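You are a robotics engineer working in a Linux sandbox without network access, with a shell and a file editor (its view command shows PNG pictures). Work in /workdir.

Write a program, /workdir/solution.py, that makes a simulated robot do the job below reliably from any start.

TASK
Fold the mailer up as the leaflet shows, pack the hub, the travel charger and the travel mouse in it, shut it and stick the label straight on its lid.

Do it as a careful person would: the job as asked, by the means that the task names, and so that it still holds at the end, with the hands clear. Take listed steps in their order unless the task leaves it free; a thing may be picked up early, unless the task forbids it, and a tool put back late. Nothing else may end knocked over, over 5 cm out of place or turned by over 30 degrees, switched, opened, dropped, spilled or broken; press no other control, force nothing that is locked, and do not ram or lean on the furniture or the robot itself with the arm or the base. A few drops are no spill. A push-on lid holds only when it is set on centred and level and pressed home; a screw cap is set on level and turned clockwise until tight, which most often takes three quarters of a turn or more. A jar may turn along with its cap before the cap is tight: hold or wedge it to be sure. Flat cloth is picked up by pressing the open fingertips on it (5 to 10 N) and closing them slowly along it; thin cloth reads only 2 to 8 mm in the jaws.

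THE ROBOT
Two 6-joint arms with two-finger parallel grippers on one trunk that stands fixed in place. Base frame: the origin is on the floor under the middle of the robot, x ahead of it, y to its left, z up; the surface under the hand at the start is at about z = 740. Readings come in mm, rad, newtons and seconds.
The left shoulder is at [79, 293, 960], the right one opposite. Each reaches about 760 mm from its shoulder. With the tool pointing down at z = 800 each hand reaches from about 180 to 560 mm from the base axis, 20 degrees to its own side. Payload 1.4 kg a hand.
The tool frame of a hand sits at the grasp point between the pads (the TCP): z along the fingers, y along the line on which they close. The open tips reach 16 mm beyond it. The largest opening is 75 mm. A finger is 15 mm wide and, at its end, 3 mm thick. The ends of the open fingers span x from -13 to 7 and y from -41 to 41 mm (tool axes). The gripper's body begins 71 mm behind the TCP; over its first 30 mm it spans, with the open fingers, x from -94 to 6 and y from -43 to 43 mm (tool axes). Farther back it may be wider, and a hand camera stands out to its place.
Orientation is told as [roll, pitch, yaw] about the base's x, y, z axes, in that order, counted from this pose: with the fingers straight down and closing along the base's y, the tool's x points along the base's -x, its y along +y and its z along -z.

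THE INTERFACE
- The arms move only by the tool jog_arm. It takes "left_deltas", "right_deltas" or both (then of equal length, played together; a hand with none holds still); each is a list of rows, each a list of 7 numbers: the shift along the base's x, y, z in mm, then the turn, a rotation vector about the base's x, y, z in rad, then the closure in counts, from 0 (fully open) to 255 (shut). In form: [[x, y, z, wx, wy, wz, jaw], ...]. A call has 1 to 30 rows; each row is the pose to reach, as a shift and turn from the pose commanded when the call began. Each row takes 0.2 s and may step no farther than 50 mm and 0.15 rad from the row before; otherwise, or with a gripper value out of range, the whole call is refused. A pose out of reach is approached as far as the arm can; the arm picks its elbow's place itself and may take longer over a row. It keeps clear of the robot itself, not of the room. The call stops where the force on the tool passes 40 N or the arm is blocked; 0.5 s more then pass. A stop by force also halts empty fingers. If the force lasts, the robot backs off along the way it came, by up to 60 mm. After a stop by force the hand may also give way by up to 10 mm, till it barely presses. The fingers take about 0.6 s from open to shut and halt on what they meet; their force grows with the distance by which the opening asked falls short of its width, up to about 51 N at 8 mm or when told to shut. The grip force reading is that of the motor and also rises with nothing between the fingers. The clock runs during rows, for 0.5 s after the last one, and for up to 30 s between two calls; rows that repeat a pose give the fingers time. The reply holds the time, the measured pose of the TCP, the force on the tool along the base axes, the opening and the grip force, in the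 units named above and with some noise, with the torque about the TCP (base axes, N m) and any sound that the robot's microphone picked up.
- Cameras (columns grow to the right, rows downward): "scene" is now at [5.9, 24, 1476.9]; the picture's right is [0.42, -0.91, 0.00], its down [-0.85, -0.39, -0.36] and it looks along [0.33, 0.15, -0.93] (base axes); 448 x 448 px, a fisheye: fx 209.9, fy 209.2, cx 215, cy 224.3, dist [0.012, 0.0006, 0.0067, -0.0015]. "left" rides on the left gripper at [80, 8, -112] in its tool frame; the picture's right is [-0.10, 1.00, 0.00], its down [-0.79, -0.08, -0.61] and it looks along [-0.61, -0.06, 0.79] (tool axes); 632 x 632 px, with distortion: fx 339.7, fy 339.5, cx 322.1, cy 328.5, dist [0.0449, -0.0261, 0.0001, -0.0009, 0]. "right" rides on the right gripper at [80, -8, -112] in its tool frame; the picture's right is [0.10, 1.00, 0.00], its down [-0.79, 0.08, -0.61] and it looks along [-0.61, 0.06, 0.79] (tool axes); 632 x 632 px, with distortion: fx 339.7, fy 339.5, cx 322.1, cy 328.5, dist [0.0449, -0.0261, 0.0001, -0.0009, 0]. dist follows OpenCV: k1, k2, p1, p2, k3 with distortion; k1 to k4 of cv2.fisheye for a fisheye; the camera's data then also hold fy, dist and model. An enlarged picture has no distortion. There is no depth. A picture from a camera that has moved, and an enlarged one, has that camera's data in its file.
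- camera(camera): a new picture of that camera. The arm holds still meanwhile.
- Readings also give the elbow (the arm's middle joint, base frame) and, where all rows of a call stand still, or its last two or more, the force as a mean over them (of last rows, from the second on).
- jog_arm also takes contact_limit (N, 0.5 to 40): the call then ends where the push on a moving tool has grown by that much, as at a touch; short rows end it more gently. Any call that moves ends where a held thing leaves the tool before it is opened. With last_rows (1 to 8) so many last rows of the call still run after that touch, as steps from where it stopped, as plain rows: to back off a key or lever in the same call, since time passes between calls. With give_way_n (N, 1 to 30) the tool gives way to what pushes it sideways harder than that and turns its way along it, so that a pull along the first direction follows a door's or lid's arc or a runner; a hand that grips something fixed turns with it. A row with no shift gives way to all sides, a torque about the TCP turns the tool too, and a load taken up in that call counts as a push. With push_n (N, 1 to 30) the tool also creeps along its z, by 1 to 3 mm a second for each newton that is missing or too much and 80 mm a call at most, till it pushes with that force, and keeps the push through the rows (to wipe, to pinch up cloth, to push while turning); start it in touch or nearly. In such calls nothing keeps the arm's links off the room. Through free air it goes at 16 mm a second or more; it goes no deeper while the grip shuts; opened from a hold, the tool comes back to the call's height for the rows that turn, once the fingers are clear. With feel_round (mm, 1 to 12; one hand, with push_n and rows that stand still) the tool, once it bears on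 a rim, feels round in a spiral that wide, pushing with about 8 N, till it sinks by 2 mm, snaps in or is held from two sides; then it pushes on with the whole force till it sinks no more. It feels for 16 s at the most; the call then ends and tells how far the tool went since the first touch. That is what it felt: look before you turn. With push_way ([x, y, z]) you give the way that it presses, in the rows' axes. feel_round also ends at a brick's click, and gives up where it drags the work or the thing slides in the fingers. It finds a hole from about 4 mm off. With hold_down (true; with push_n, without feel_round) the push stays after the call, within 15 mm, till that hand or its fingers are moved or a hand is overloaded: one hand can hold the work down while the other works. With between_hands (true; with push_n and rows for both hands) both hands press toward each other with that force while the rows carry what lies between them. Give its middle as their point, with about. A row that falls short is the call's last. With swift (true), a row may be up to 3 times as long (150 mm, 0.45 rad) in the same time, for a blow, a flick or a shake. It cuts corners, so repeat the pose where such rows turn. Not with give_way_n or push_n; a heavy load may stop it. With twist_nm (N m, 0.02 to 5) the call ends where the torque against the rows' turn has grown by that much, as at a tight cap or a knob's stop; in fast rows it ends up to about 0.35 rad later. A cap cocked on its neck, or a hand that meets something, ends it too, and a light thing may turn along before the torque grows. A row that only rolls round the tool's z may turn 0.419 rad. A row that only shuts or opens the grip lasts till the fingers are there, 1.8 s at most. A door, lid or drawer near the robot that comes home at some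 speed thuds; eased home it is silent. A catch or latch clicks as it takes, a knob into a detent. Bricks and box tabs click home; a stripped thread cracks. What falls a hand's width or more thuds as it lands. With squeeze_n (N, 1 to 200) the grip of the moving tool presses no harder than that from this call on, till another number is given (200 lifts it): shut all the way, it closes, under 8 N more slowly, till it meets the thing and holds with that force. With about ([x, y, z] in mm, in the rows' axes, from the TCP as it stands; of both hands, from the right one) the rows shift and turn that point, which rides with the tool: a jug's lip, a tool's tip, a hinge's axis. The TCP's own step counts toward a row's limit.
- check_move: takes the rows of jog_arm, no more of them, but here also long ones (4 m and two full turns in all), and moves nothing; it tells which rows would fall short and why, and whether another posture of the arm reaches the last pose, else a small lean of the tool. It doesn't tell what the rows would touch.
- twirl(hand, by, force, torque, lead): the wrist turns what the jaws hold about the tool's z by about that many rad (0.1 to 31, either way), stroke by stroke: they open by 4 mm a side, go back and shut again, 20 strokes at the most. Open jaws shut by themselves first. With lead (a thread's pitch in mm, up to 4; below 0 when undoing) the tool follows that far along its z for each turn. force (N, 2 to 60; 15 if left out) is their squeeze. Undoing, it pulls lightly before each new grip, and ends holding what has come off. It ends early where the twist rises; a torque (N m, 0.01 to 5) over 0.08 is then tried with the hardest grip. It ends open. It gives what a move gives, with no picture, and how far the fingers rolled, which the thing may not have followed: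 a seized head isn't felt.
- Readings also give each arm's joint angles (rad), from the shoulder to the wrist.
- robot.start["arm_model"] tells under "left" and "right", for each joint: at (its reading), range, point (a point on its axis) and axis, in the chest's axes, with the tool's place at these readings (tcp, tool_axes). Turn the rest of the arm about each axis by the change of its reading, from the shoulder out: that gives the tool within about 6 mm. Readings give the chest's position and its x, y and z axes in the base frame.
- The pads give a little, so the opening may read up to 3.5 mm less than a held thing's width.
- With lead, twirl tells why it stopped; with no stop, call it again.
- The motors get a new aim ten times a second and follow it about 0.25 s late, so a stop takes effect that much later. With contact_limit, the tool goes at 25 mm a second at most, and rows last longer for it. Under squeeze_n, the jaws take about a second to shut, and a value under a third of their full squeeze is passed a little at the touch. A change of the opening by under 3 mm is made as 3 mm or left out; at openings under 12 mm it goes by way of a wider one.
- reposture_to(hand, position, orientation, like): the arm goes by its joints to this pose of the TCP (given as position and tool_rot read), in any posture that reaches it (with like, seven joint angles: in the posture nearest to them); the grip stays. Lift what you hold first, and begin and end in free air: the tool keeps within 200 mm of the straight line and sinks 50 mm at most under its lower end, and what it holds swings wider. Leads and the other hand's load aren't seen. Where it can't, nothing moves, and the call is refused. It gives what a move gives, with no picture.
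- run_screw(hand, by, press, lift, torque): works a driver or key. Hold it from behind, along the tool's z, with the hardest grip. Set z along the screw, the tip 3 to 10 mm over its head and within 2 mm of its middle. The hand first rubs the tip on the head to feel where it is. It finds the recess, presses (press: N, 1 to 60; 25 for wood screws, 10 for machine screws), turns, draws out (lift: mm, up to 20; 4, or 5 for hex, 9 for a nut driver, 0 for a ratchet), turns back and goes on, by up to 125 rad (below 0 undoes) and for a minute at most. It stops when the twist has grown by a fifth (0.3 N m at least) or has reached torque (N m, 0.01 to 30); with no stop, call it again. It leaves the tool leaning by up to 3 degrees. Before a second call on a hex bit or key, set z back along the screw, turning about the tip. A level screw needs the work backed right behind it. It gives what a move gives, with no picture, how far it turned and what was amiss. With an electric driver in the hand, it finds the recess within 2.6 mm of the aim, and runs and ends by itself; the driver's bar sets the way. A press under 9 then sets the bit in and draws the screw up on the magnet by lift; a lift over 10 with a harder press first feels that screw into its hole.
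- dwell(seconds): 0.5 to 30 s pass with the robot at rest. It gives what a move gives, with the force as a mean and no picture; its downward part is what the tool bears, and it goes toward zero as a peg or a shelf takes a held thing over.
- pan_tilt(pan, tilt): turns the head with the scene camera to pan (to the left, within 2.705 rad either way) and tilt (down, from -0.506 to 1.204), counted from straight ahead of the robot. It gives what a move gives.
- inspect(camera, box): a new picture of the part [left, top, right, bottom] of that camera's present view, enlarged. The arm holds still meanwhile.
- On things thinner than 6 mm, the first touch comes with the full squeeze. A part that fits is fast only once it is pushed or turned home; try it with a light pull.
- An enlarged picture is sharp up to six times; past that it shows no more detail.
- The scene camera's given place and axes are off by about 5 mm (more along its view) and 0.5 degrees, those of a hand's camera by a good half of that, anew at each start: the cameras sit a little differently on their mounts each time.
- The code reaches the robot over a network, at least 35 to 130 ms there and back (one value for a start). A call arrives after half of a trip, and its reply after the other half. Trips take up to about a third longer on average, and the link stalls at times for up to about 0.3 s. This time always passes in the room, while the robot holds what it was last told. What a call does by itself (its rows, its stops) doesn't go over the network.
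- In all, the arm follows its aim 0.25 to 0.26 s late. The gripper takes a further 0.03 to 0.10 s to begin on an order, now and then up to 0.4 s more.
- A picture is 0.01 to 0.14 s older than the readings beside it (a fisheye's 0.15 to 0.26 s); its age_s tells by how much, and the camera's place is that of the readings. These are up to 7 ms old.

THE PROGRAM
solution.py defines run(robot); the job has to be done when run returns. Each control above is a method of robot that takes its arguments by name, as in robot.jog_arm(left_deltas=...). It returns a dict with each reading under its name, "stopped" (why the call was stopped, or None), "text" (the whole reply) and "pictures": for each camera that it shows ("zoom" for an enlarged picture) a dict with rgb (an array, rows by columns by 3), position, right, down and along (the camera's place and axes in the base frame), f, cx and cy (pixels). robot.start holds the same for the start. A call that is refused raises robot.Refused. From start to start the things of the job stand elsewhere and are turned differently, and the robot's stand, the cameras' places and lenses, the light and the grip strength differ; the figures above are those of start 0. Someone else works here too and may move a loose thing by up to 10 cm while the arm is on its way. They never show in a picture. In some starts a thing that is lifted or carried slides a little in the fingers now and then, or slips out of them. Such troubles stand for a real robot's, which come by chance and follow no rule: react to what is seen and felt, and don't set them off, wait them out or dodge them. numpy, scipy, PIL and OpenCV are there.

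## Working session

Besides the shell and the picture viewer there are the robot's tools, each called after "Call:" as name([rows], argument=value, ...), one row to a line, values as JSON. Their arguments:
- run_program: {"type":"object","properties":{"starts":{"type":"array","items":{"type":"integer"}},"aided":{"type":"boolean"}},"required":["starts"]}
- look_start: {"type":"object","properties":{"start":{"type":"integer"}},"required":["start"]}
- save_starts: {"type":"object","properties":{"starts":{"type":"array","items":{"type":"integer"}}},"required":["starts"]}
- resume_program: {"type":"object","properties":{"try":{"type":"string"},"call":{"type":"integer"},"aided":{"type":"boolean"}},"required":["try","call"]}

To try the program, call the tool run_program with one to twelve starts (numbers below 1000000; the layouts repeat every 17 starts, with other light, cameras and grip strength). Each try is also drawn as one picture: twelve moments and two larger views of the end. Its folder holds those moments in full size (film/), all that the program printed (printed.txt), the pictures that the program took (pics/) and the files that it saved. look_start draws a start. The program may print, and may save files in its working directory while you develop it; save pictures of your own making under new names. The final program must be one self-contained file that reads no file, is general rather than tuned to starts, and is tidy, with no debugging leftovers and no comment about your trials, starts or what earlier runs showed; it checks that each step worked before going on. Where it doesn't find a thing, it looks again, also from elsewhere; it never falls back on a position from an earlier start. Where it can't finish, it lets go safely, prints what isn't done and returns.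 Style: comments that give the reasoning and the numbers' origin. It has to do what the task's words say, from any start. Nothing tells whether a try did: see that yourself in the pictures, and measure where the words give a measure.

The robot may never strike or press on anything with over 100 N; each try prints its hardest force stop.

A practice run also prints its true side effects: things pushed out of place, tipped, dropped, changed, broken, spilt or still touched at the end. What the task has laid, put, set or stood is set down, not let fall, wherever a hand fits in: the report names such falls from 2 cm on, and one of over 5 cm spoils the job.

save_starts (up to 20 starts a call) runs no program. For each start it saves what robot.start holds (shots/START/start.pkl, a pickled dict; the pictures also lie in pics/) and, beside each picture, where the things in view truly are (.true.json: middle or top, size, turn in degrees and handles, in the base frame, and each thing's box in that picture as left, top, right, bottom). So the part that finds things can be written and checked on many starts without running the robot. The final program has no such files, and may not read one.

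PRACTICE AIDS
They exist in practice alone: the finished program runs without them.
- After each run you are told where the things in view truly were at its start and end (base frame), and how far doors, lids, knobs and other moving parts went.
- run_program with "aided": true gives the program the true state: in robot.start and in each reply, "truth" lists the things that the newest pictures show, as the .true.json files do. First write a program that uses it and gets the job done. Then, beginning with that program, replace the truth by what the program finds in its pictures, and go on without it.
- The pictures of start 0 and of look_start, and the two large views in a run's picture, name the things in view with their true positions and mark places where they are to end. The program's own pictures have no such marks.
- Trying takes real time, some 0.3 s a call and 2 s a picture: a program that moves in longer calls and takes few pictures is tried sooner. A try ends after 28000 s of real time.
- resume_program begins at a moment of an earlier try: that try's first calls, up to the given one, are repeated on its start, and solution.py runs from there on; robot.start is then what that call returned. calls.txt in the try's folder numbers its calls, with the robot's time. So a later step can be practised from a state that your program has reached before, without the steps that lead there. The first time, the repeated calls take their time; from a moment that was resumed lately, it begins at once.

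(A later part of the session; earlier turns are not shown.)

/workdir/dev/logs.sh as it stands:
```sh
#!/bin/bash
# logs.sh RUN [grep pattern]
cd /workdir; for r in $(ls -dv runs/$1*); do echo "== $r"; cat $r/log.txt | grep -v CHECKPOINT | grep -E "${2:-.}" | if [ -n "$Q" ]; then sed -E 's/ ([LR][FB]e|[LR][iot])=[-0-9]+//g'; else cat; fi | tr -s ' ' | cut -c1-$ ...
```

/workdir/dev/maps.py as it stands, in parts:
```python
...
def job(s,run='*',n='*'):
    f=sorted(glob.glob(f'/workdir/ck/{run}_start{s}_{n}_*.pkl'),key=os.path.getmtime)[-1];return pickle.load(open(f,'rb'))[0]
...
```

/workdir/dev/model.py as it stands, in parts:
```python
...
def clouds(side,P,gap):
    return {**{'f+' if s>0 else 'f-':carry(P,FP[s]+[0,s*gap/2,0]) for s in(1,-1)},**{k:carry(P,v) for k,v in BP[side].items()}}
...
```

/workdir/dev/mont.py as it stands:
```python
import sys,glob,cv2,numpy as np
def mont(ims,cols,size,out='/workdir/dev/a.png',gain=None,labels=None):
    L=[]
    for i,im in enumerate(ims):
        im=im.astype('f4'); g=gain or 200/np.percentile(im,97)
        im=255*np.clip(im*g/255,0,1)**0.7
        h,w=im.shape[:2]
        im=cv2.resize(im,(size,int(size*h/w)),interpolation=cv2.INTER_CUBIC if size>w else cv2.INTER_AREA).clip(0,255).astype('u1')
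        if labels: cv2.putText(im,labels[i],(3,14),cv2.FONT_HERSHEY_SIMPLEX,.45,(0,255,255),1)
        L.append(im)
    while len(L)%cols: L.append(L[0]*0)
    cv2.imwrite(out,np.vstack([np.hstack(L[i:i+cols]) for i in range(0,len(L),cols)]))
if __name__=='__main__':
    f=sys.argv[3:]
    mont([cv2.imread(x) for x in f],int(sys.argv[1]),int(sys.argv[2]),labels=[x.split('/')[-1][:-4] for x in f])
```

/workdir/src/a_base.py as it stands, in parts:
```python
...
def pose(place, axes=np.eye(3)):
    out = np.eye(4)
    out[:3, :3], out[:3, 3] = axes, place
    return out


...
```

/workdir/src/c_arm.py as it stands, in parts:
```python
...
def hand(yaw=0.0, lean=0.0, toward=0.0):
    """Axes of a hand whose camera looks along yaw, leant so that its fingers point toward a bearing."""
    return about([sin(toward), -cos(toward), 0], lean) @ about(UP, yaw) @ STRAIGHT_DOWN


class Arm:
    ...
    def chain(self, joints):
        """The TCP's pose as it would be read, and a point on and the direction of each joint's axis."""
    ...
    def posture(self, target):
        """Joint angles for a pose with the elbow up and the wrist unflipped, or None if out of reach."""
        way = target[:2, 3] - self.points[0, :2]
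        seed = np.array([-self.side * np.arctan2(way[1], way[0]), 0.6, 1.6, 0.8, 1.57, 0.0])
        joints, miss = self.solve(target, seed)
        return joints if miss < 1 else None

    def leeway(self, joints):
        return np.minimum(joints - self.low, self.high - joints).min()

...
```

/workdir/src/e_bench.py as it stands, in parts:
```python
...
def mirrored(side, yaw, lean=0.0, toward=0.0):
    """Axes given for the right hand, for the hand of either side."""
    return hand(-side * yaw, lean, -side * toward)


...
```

```bash
cd /workdir && cat dev/aid.py dev/ed.py dev/gaps.py dev/t25.py dev/t27.py; sed -n 1,30p dev/maps.py
```

```text
from harness import *
import harness
def sub(p,a,b,n=1):
    p='/workdir/src/'+p+'.py' if '/' not in p else p
    s=open(p).read();assert a in s,(p,a);open(p,'w').write(s.replace(a,b) if n==0 else s.replace(a,b,n))
def redef(p,name,new):
    """replace a whole def (method or function)"""
    import re
    p='/workdir/src/'+p+'.py';s=open(p).read();m=re.search(r'^( *)def '+name+r'\(.*\n(?:(?:\1 +.*)?\n)*',s,re.M);assert m,name
    body=m[0].rstrip('\n');open(p,'w').write(s[:m.start()]+new.strip('\n')+(m[0][len(body):] if new.strip() else '')+s[m.end():])
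from dry import *
D=make(Job)
def mk(place,f={}):
    j=D(place,f);L,R=j.arms[1],j.arms[-1];j.stand_by(L,R);j.steps=[];j.where=[];j.things={'label':np.array([530,-350,-15.])};return j,L,R
def rep(j,tag,lim=50):
    m={};pl={}
    for (qs,gaps,box,f),w in zip(j.steps,j.where):
        m[w]=min(m.get(w,999),arm_gap(qs,gaps))
        pl[w]=min(pl.get(w,999),*[off_plate(np.vstack(list(clouds(k,ARMS[k].tip_at(qs[k]),gaps[k]).values()))[::3]) for k in SIDES])
    print(tag,'GAP',*[f'{w}={v:.0f}' for w,v in m.items() if v<lim],'PLATE',*[f'{w}={v:.0f}' for w,v in pl.items() if v<30],'LEE %.0f'%np.degrees(min(ARMS[k].leeway(s[0][k]) for s in j.steps for k in SIDES)))
S=dict(prise=lambda j:j.prise(),walls=lambda j:j.raise_walls(-1),one=lambda j:j.first_side(1,j.place),two=lambda j:j.second_side(-1,j.place),flaps=lambda j:j.fold_flaps(j.place),shut=lambda j:j.shut(),label=lambda j:(j.peel((1,0,50)),j.lay((1,0,50))))
if __name__=='__main__':
    for n in sys.argv[1:] or S:
        for p in [(355,-10,0)]+[(337,-10,-30)]*(n=='prise'):
            j,L,R=mk(p);S[n](j);rep(j,n)
from maps import *
import harness
harness.trace=lambda j,t,*a: None if 'play' in j.__dict__ else print('  ',*map(fmt,a),end='')
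ims=[]
for s in sys.argv[2:]:
    j=job(s,'079');j.__class__=Job;t=time.time();print(s,end='');need=j.plan();print(' %.0fs'%(time.time()-t));ex=[placed(p,OUTLINE) for p in j.route(j.place,j.stations[0])];old=dict(j.things)
    for n in GOODS[::-1]:
        p=j.things[n];c=j.choose_grasp(n,p,True)[0]
        if np.any(need&patch(footprint(n,p))) or c>=30:
            g=j.choose_grasp(n,p,False);j.things[n]=j.free_spot(n,g[1],g[3],need);ex.append(footprint(n,j.things[n]));print('     ',n,c,g[0],g[1].name,g[3:],j.things[n])
    j.things=old;ims.append(cv2.resize(mapim(j,ex,need),None,fx=1.3,fy=1.3))
sheet(ims,3,sys.argv[1])
from gaps import *
import itertools
def Rsteps(place):
    j,L,R=mk(place);j.prise();o=[];last=None
    for (qs,g,b,f),w in zip(j.steps,j.where):
        if w.startswith('prise') and qs[-1] is not last and int(w[6:])>52: o.append((qs[-1],g[-1]));last=qs[-1]
    return j,o[2::3]
for place in [(337,-10,-30),(337,50,-30),(405,-10,0),(355,-10,0)]:
    j,RS=Rsteps(place);res=[]
    fr=panel_frames(np.eye(4),{'back':40});T=j.box@invert(fr['back']);fr={n:T@F for n,F in fr.items() if n in('floor',('outer',1),('inner',1),('front ear',1),'front')}
    for (x,y),yaw,lean,tw in itertools.product([(88,10),(88,45),(88,75)],(-80,-60,-40,-20,0),(40,50),(-50,-75,-100)):
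        P=j.spot((x,y,CARD),about(UP,-place[2])@hand(yaw,lean,tw));q=ARMS[1].posture(P)
        if q is None or ARMS[1].leeway(q)<.1: continue
        p=np.vstack(list(clouds(1,P,0).values()))[::3];far=np.linalg.norm(p-P[:3,3],axis=1)>30
        c=min(pdist(F,n,p)[0].min() for n,F in fr.items());z=p[far,2].min()-743
        if c<8 or z<5: continue
        res.append((round(min(arm_gap({1:q,-1:r},{1:0,-1:g}) for r,g in RS)),y,yaw,lean,tw,round(c),round(z),round(np.degrees(ARMS[1].leeway(q)))))
    print(place);[print('  ',sorted([r for r in res if r[1]==y])[::-1][:5]) for y in(10,45,75)]
from model import *
def job(s,run='*',n='*'):
    f=sorted(glob.glob(f'/workdir/ck/{run}_start{s}_{n}_*.pkl'),key=os.path.getmtime)[-1];return pickle.load(open(f,'rb'))[0]
def px(p): return np.int32(np.c_[cells(p)[::-1]])
def mapim(j,extra=(),needed=None):
    im=np.dstack([230-j.heights*2]*3).astype('u1').copy();im[MAP_X<j.edge]=(150,120,120)
    if needed is not None: im[...,0][needed>0]//=2
    cv2.fillPoly(im,[px(placed(j.place,OUTLINE))],(90,150,200))
    for n,p in j.things.items(): cv2.fillPoly(im,[px(footprint(n,p))],(200,80,0) if n!='label' else (255,255,255))
    for p in extra: cv2.polylines(im,[px(p)],True,(0,0,200))
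    return im[::-1,::-1].copy()
if __name__=='__main__':
    sheet([cv2.resize(mapim(job(s,sys.argv[1])),None,fx=1.3,fy=1.3) for s in sys.argv[2:]],3)
```

```bash
cd /workdir && cat dev/model.py | head -90
```

```text
"""design-time geometry: hand shape, clearances, drawings"""
import sys;sys.path.insert(0,'/workdir/dev')
from harness import *
from scipy.spatial import ConvexHull,cKDTree
import functools
def boxv(x0,x1,y0,y1,z0,z1): return np.array([[x,y,z] for x in(x0,x1) for y in(y0,y1) for z in(z0,z1)],float)
def cyl(c,r,z0,z1): return np.array([[c[0]+r*cos(a),c[1]+r*sin(a),z] for a in range(0,360,30) for z in(z0,z1)])
SECT=[(0,-5,3),(-26,-30,9.5),(-47,-52,19),(-66,-93,24),(-82,-93,24)]
def finger(s):
    return [np.array([[x,s*y,z] for z,x0,t in (a,b) for x in(x0,6) for y in(0,t)],float) for a,b in zip(SECT,SECT[1:])]
def body(side):
    return {'rail':boxv(-82,-3,-43,43,-102,-82),'motor':cyl((-44,0),30,-165,-100),'plug':boxv(-92,-70,-12,12,-135,-108),'cam':boxv(72,102,8*side-12,8*side+12,-154,-124),
            'stalk':np.r_[boxv(-20,-19,-4,4,-135,-125),boxv(75,76,8*side-4,8*side+4,-144,-134)],'j6':cyl((-44,0),34,-235,-165)}
def surf(v,d):
    h=ConvexHull(v);o=[v]
    for t in h.simplices:
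        a,b,c=v[t];n=int(max(np.linalg.norm(b-a),np.linalg.norm(c-a),np.linalg.norm(c-b))/d)+1
        i,k=np.mgrid[:n+1,:n+1];m=i+k<=n;o.append(a+np.outer(i[m],b-a)/n+np.outer(k[m],c-a)/n)
    p=np.vstack(o);return p[np.unique((p/(d*.7)).round(),axis=0,return_index=True)[1]]
FP={s:np.vstack([surf(v,d) for v,d in zip(finger(s),(1.5,2.5,3,4))]) for s in(1,-1)}
BP={s:{k:surf(v,5) for k,v in body(s).items()} for s in(1,-1)}
def pieces(side,P,gap):
    return [carry(P,v+[0,s*gap/2,0]) for s in(1,-1) for v in finger(s)]+[carry(P,v) for v in body(side).values()]
def clouds(side,P,gap):
    return {**{'f+' if s>0 else 'f-':carry(P,FP[s]+[0,s*gap/2,0]) for s in(1,-1)},**{k:carry(P,v) for k,v in BP[side].items()}}
def pname(n): return n if isinstance(n,str) else ('L' if n[1]>0 else 'R')+n[0].replace('front ','F').replace('back ','B')
def pdist(F,name,pts):
    c=PANELS[name][3];q=carry(invert(F),pts);e=unit(np.roll(c,-1,0)-c);n=np.c_[e[:,1],-e[:,0]]
    d2=(q[:,:2]@n.T-(c*n).sum(1)).max(1);dz=abs(q[:,2]-CARD/2)-CARD/2
    return np.where((d2>0)&(dz>0),np.hypot(d2,dz),np.maximum(d2,dz)),q,d2,dz
START=pickle.load(open('/workdir/shots/1/start.pkl','rb'));ARMS={s:Arm(START,s) for s in SIDES}
def clear(box,folds,hands,edge=None,lim=6):
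    """hands {side:(P,gap)} -> text of near things"""
    fr=panel_frames(box,folds);o=[];C={s:clouds(s,*h) for s,h in hands.items()}
    for s,cl in C.items():
        t='L' if s>0 else 'R';q=ARMS[s].posture(hands[s][0])
        if q is None:o.append(t+':NOREACH')
        else:
            m=np.minimum(q-ARMS[s].low,ARMS[s].high-q)
            if m.min()<.15:o.append(f'{t}:j{m.argmin()+1} {m.min():.2f}')
        for k,p in cl.items():
            for n,F in fr.items():
                d,qq,d2,dz=pdist(F,n,p)
                if d.min()<lim:
                    i=d.argmin()
                    if d[i]<-1.2: o.append(f'{t}{k}/{pname(n)} CUT{-d2[d<0].min():.0f}')
                    else:o.append(f'{t}{k}/{pname(n)} {d[i]:.0f}')
            d=p[:,2]-TABLE_Z if edge is None else np.maximum(p[:,2]-TABLE_Z,edge-p[:,0])
            if d.min()<lim:o.append(f'{t}{k}/table {d.min():.0f}')
            d=np.maximum(p[:,0]-158,np.maximum(p[:,2]-855,790-p[:,2]))
            if d.min()<20:o.append(f'{t}{k}/PLATE {d.min():.0f}')
    if len(C)==2:
        best=min((cKDTree(a).query(b)[0].min(),k,m) for k,a in C[1].items() for m,b in C[-1].items())
        if best[0]<25:o.append(f'HANDS {best[1]}/{best[2]} {best[0]:.0f}')
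    return '; '.join(o)
def prism(F,n):
    c=PANELS[n][3];return carry(F,np.r_[np.c_[c,0*c[:,0]],np.c_[c,0*c[:,0]+CARD]])
def draw(box,folds,hands,az=0,el=30,size=380,span=420,c=(0,0,50),edge=None,text=''):
    """z-buffered orthographic view looking along bearing az, down by el"""
    al=np.array([cos(az)*cos(el),sin(az)*cos(el),-sin(el)]);r=np.array([sin(az),-cos(az),0]);dn=np.cross(al,r)
    M=np.array([r,dn,al]);c=carry(box,c);k=size/span
    im=np.full((size,size,3),235,np.uint8);zb=np.full((size,size),1e9);ids=np.zeros((size,size),int)
    objs=[(prism(F,n),(90,150,200)) for n,F in panel_frames(box,folds).items()]+[(v,(170,110,90) if s>0 else (100,100,190)) for s,h in hands.items() for v in pieces(s,*h)]
    objs+=[(boxv(edge or 195,900,-600,600,735,740),(200,200,200))]+([(boxv(100,155,-450,450,795,850),(90,90,90))] if edge else [])
    Y,X=np.mgrid[:size,:size];li=unit(-al+.5*r-.7*dn)
    for oi,(v,col) in enumerate(objs):
        h=ConvexHull(v);q=(v-c)@M.T*k+[size/2,size/2,0]
        for t,eq in zip(h.simplices,h.equations):
            n=M@eq[:3]
            if n[2]>-1e-3:continue
            m=np.zeros((size,size),np.uint8);cv2.fillConvexPoly(m,(q[t,:2]*16).round().astype(np.int32),1,shift=4);m=m>0
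            z=np.clip(q[t[0],2]-(n[0]*(X[m]-q[t[0],0])+n[1]*(Y[m]-q[t[0],1]))/n[2],q[t,2].min(),q[t,2].max());w=z<zb[m];yy,xx=Y[m][w],X[m][w]
            zb[yy,xx]=z[w];im[yy,xx]=np.array(col)*(.75+.3*max(-.5,eq[:3]@li));ids[yy,xx]=oi+1
    e=(ids!=np.roll(ids,1,0))|(ids!=np.roll(ids,1,1));im[e]=im[e]*.5
    cv2.putText(im,text,(3,13),0,.45,(0,0,0));return im
def sheet(ims,cols,f='/workdir/dev/a.png'):
    ims=list(ims)+[ims[0]*0]*(-len(ims)%cols);cv2.imwrite(f,np.vstack([np.hstack(ims[i:i+cols]) for i in range(0,len(ims),cols)]))
def loadsnap(f):
    d=pickle.load(open(f[:-4]+'.pkl','rb'));d['data']['rgb']=cv2.imread(f[:-4]+'.png')[...,::-1].copy();d['pic']=Picture(d['data'],d['frame'])
    d['hands']={s:(ARMS[s].tip_at(a['joints']-a['slack'],a['errors']),a['gap']) for s,a in d['arms'].items()};return d
def overlay(d,folds={},box=None):
    p=d['pic'];im=p.rgb[...,::-1].astype('f4');im=(im*200/np.percentile(im,97)).clip(0,255).astype('u1').copy()
    for s,h in d['hands'].items():
        for v in pieces(s,*h): cv2.polylines(im,[cv2.convexHull((p.pixels(v)*16).astype(np.int32))],True,(0,255,255),1,cv2.LINE_AA,4)
    for n,F in panel_frames(on_table(*d['place']) if box is None else box,folds).items():
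        c=PANELS[n][3];cv2.polylines(im,[(p.pixels(carry(F,np.c_[c,0*c[:,0]+CARD]))*16).astype(np.int32)],True,(255,0,0),1,cv2.LINE_AA,4)
    return im
```

```bash
cd /workdir && ls runs/080_start2 runs/080_start2/film | head -40; cat dev/dry.py | head -70
```

```text
runs/080_start2:
calls.txt
film
film.png
log.txt
pics
printed.txt
snaps
solution.py

runs/080_start2/film:
00_0s.png
01_14s.png
02_35s.png
03_49s.png
04_70s.png
05_105s.png
06_128s.png
07_151s.png
08_183s.png
09_204s.png
10_243s.png
11_283s.png
"""kinematic dry run of the job code with clearance checks"""
import harness
from model import *
def links(side,q):
    p=ARMS[side].chain(q)[1]
    return np.array([*np.linspace(p[2],p[3],7),(p[3]+p[4])/2,p[4]]),np.array([36]*6+[42,40,42.])
def arm_gap(qs,gaps):
    C={s:np.vstack([v[::3] for v in clouds(s,ARMS[s].tip_at(qs[s]),gaps[s]).values()]) for s in SIDES};S={s:links(s,qs[s]) for s in SIDES}
    T={s:cKDTree(C[s]) for s in SIDES}
    d=[T[1].query(C[-1])[0].min()]+[(T[-s].query(S[s][0])[0]-S[s][1]).min() for s in SIDES]
    d.append((np.linalg.norm(S[1][0][:,None]-S[-1][0],axis=-1)-S[1][1][:,None]-S[-1][1]).min())
    return min(d)
def where():
    f=sys._getframe()
    while f and (f.f_code.co_name in('where','play','move','lead','stroke','hop','hold','travel','rise') or '/src/' not in f.f_code.co_filename): f=f.f_back
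    return f'{f.f_code.co_name}:{f.f_lineno}' if f else ''
def make(cls):
    class Dry(cls):
        edge=250.
        def __init__(s,place,folds={}):
            class R: start=START;n=0;truth=[]
            cls.__init__(s,R());s.place=np.array(place,float);s.folds=dict(folds);s.steps=[];s.where=[]
            for a in s.arms.values(): a.joints=a.goal=a.posture(pose([330,a.side*200,900],hand()))
        def play(s,plans,**o):
            for i in range(max(map(len,plans.values()))):
                for a,p in plans.items(): a.goal,a.push,a.opening=p[min(i,len(p)-1)];a.joints=a.goal;a.gap=a.opening
                s.where.append(where());s.steps.append(({k:a.goal for k,a in s.arms.items()},{k:a.opening for k,a in s.arms.items()},s.box,dict(s.folds)))
            return 'click click'
        def settle(s,*a):pass
        def rest(s,*a):pass
        def survey(s,*a,**k):pass
        def expect(s,*a): pass
        def allows(s,*a): return True
        def sight(s,*a): return 0
        def holds(s,*a): return True
        def report(s,tag,skip=(),lim=3):
            m={}
            def put(k,v,i):
                if v<m.get(k,(1e9,))[0]: m[k]=(v,i)
            last={}
            for i,(qs,gaps,box,folds) in enumerate(s.steps):
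                put('ARMS',arm_gap(qs,gaps)-40,i);fr=panel_frames(box,folds)
                for k in SIDES:
                    if last.get(k) is qs[k]: continue
                    last[k]=qs[k];t='L' if k>0 else 'R'
                    mm=np.minimum(qs[k]-ARMS[k].low,ARMS[k].high-qs[k]);put(f'{t}j{mm.argmin()+1}',np.degrees(mm.min())-8,i)
                    w=ARMS[k].chain(qs[k])[1];put(t+'reach',515-np.linalg.norm(w[3]-w[1])-20,i)
                    p=np.vstack(list(clouds(k,ARMS[k].tip_at(qs[k]),gaps[k]).values()))
                    put(t+'PLATE',np.maximum(p[:,0]-158,np.maximum(p[:,2]-855,790-p[:,2])).min()-25,i)
                    put(t+'/table',p[:,2].min()-TABLE_Z,i)
                    for n,F in fr.items():
                        if n not in skip and carry(F,np.r_[PANELS[n][3].mean(0),0])[2]>TABLE_Z+3:
                            d,_,d2,_=pdist(F,n,p);put(f'{t}/{pname(n)}',d.min() if d.min()>-1.2 else d2[d<0].min(),i)
            add={'ARMS':40,'PLATE':25,'reach':20}
            print(tag,f'({len(s.steps)} steps):',' '.join(f"{k}={v+add.get(k.lstrip('LR'),8 if k[1]=='j' else 0):.0f}@{i}" for k,(v,i) in m.items() if v<lim));s.old=s.steps;s.steps=[]
        def pic(s,i,folds=None,**kw):
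            qs,gaps,box,f=s.old[i];return draw(box,{**f,**(folds or {})},{k:(ARMS[k].tip_at(qs[k]),gaps[k]) for k in SIDES},text=str(i),**kw)
    return Dry
harness.state=lambda *a:None
harness.snap=lambda *a,**k:None
harness.fine=lambda *a:None
harness.trace=lambda *a:None
```

View /workdir/runs/080_start2/film/11_283s.png

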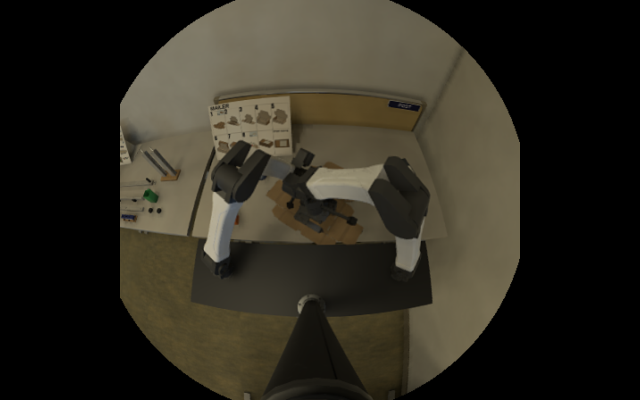

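```bash
cd /workdir && ls runs/079_start2/pics | tail -30 | tr '\n' ' '; python3 dev/mont.py 2 560 $(ls runs/079_start2/pics/*right.png | tail -1) $(ls runs/079_start2/pics/*right.png | tail -4 | head -1)
```

```text
041_right.json 041_right.png 044_right.json 044_right.png 046_right.json 046_right.png 049_right.json 049_right.png 051_right.json 051_right.png 054_zoom.json 054_zoom.png 056_right.json 056_right.png 059_zoom.json 059_zoom.png 060_zoom.json 060_zoom.png 061_zoom.json 061_zoom.png 062_zoom.json 062_zoom.png 063_zoom.json 063_zoom.png 064_zoom.json 064_zoom.png 065_zoom.json 065_zoom.png 066_zoom.json 066_zoom.png 
```

View /workdir/dev/a.png

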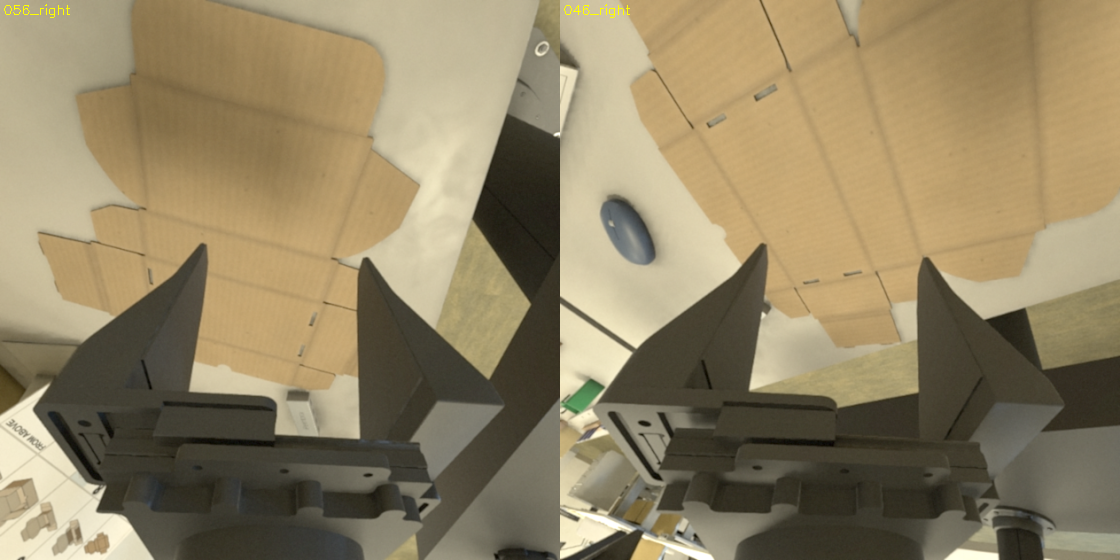

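```bash
cd /workdir/dev && cat > t28.py <<'E'
from gaps import *
import itertools
res=[]
for yaw,lean,tw in itertools.product((0,20,40,60,75,90,110),(15,25,35,45),(120,135,150,165,180)):
    A=hand(yaw,lean,tw);lee=[]
    for x,y in [(160,-130),(160,30),(270,-130),(270,30)]:
        q=ARMS[-1].posture(pose([x,y,730],A));lee.append(-9 if q is None else np.degrees(ARMS[-1].leeway(q)))
    q=ARMS[-1].posture(pose([300,-50,800],A));lee.append(-9 if q is None else np.degrees(ARMS[-1].leeway(q)))
    p=np.vstack(list(clouds(-1,pose([0,0,730],A),0).values()))[::2]
    xs=[158-p[(p[:,2]+dz>785)&(p[:,2]+dz<860),0].min() for dz in (0,25)]
    d=p-[0,0,730];far=np.linalg.norm(d,axis=1)>15
    slope=np.degrees(np.arctan2(d[far,2],d[far,0])).min()
    res.append((round(max(xs)),yaw,lean,tw,round(slope),np.round(lee)))
for r in sorted([r for r in res if r[5].min()>3 and r[4]>27],key=lambda r:r[0])[:25]: print(r)
E
python3 t28.py
```

```text
(160, 75, 35, 135, 34, array([31., 53., 49., 50., 33.]))
(162, 90, 25, 180, 34, array([45., 37., 36., 18., 14.]))
(163, 90, 35, 135, 29, array([28., 53., 48., 51., 34.]))
(164, 90, 25, 165, 38, array([40., 47., 41., 29., 20.]))
(165, 75, 25, 150, 32, array([35., 57., 47., 39., 28.]))
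(168, 90, 25, 150, 39, array([33., 57., 48., 40., 29.]))
(171, 75, 25, 135, 38, array([28., 59., 53., 50., 37.]))
(172, 75, 35, 120, 37, array([21., 46., 48., 53., 48.]))
(174, 60, 45, 120, 28, array([25., 43., 43., 43., 42.]))
(174, 90, 25, 135, 40, array([26., 58., 51., 51., 38.]))
(175, 90, 35, 120, 32, array([18., 44., 45., 53., 49.]))
(176, 75, 15, 180, 30, array([40., 44., 47., 30., 24.]))
(177, 75, 15, 165, 33, array([36., 50., 50., 36., 29.]))
(178, 90, 15, 180, 44, array([38., 44., 48., 31., 25.]))
(179, 75, 15, 150, 37, array([32., 56., 55., 42., 34.]))
(179, 90, 15, 165, 47, array([35., 50., 51., 37., 30.]))
(180, 60, 35, 120, 31, array([23., 47., 50., 53., 47.]))
(180, 75, 25, 120, 44, array([21., 52., 46., 62., 47.]))
(181, 90, 15, 150, 49, array([31., 57., 52., 43., 35.]))
(182, 90, 25, 120, 44, array([19., 50., 43., 63., 48.]))
(183, 75, 15, 135, 41, array([28., 62., 50., 49., 39.]))
(184, 60, 15, 150, 28, array([33., 56., 54., 42., 33.]))
(185, 90, 15, 135, 51, array([26., 62., 48., 50., 40.]))
(185, 110, 25, 180, 34, array([43., 38., 37., 21., 15.]))
(186, 110, 25, 165, 33, array([37., 48., 39., 31., 22.]))
```

```bash
cd /workdir/dev && sed -i 's/(0,20,40,60,75,90,110),(15,25,35,45),(120,135,150,165,180)/(60,70,80,90),(35,40,45,50),(130,140,150,160,170,180)/; s/r\[4\]>27/r[4]>17/; s/\[:25\]/[:14]/' t28.py && python3 t28.py; python3 - <<'E'
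from maps import *
for s in range(9):
    j=job(s,'079');o=[]
    for sd in SIDES:
        a=j.arms[sd];P=pose([j.edge-25,sd*60,735],mirrored(sd,80,40,150));q=a.posture(P);o.append((a.chain(q)[0]@TIP)[:3,3]-P[:3,3])
    print(s,j.edge,*o)
E
```

```text
(148, 80, 45, 150, 18, array([45., 42., 27., 25., 11.]))
(149, 80, 40, 160, 22, array([48., 43., 26., 17.,  7.]))
(149, 90, 40, 160, 21, array([47., 44., 27., 18.,  8.]))
(150, 90, 40, 150, 21, array([41., 47., 33., 31., 17.]))
(151, 70, 40, 150, 19, array([43., 47., 32., 29., 16.]))
(151, 80, 35, 170, 19, array([47., 36., 27., 12.,  6.]))
(151, 80, 40, 150, 24, array([42., 47., 33., 30., 16.]))
(151, 90, 35, 170, 28, array([47., 37., 28., 13.,  7.]))
(152, 70, 45, 140, 22, array([39., 42., 35., 39., 21.]))
(152, 80, 35, 160, 25, array([45., 46., 32., 23., 13.]))
(152, 80, 45, 140, 18, array([38., 42., 35., 40., 22.]))
(152, 90, 35, 160, 27, array([43., 46., 33., 24., 14.]))
(154, 60, 40, 140, 18, array([38., 47., 40., 41., 25.]))
(154, 70, 35, 150, 22, array([40., 52., 38., 33., 20.]))
0 204.0 [-0.4 13.7  8.2] [-7.4 13.7  2. ]
1 253.0 [-10.3  -9.8  -0.3] [-9.8  8.8  5.3]
2 198.0 [1.7 0.5 5.8] [-2.5 11.   1.8]
3 201.0 [ -1.7 -10.8  -0.3] [-3.2 -6.5  4.7]
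4 249.0 [5.1 1.9 0.3] [-0.1  3.4  1.6]
5 194.0 [ 5.3 -5.1  2.6] [ 6.4 -6.4  4.8]
6 253.0 [-6.4 -1.4  4.2] [-11.4   8.1   6.1]
7 257.0 [-8.  -5.4  0.9] [-6.2  5.   2.1]
8 199.0 [-4.1 -3.7  5.4] [-0.2 -5.4  0.6]
```

```bash
cd /workdir && Q=1 W=200 dev/logs.sh 080_start[14] 'survey|back gripped|front gripped|EXC|---' | sed -n '1,60p'
```

```text
== runs/080_start1
--- 0 finding the things [0] t=0.0
--- 1 making room [56] t=83.9
--- 2 opening the blank [80] t=128.6
[147] survey [362.6 -8.4 0.5] err[ 1.6 0.2 -0.1] 0.97 back:-2 | box 357,-4,754 h1 TILT 12 B~0 F~13
--- 3 the front and back walls [148] t=234.1
[182] survey [363.6 -6.4 0.3] err[ 1.6 0.2 -0.3] 0.98 lid:7 | box 358,-2,742 h1 F~85
--- 4 the first side wall [183] t=329.6
[187] back gripped: box 345,4,742 h0 B=86 F~85 Rw=-2 lid=7 | r off [-3.4 -0.8 -4.9] F [1 1 6] g2.3
[188] survey [350.5 -1.5 -0. ] err[ 1.5 -1. 0.4] 0.98 lid:13 | box 345,4,742 h0 B=86 F~85 Rw=-2 lid=7
[216] survey [352.5 -3.5 -0. ] err[ 2.5 -0.9 -0.6] 0.98 lid:9 | box 346,2,741 h1 F~88 Rw=-1
--- 5 the second side wall [217] t=417.8
[220] front gripped: box 351,2,742 h1 B=88 F=89 | l off [ 1.1 1.1 -1.9] F [ 2 -3 6] g2.6
[221] survey [356.5 -2.5 -0.2] err[ 1.5 0.1 -0.8] 0.98 lid:9 | box 351,2,742 h1 B=88 F=89
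[246] survey [354. -2.5 1. ] err[ 2. -0.9 0.4] 0.98 lid:7 | box 348,3,741 h1 F~90 Rw=-1
--- 6 moving the box [247] t=496.3
--- 7 packing the hub [248] t=497.4
[250] survey [354. -2.5 1. ] err[ 2. -0.9 0.4] 0.98 lid:7 | box 348,3,741 h1 F~90 Rw=-1
--- 8 packing the travel charger [292] t=547.2
[294] survey [359.5 -0.5 -0.6] err[ 1.5 -0.9 -0.2] 0.92 lid:6 | box 354,5,741 h0 F~90 Rw=-1
--- 9 packing the travel mouse [318] t=578.3
[320] survey [360.5 -0.5 -0.8] err[ 1.5 -0.9 -0.4] 0.88 lid:8 | box 355,5,741 h0 F~90 Rw=-1
EXC Stuck("the travel mouse can't be found") [('sol', 4), ('har', 141), ('i_j', 95), ('e_p', 158), ('e_b', 158)]
== runs/080_start4
--- 0 finding the things [0] t=0.0
--- 1 making room [56] t=82.9
--- 2 opening the blank [102] t=153.4
[158] survey [370.1 -8.9 -0.9] err[13.4 0.2 0.3] 0.96 back:-5 | box 360,-7,754 h-1 TILT 13 F~14
--- 3 the front and back walls [159] t=243.0
[172] survey [345. -3. -0.8] err[0.3 0.1 0.3] 0.99 back:12 | box 348,-1,742 h-1 F~1
[183] survey [350. -1. -0.4] err[ 0.3 0.1 -0.3] 0.99 back:12 | box 353,1,742 h0 F~1
[215] survey [351. 0.5 -0.4] err[ 1.3 -0.4 -0.3] 0.98 lid:7 | box 353,3,742 h0 F~85
--- 4 the first side wall [216] t=368.8
[222] back gripped: box 365,83,742 h0 B=86 F=85 Lw=-1 lid=6 tuck=1 | l off [-2. -1. -1.2] F [0 0 9] g2.4
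[223] survey [363.5 81. 0.2] err[1.6 0.1 0.3] 0.99 lid:13 | box 365,83,742 h0 B=86 F=85 Lw=-1 lid=6 tuck=1
EXC Stuck('a move ended early: stopped in row 8 (right hand): the force on the tool passed its limit at 51 N (the readings are from after the stop); the commanded pose is now the measured one') [('sol
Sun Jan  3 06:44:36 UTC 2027
```

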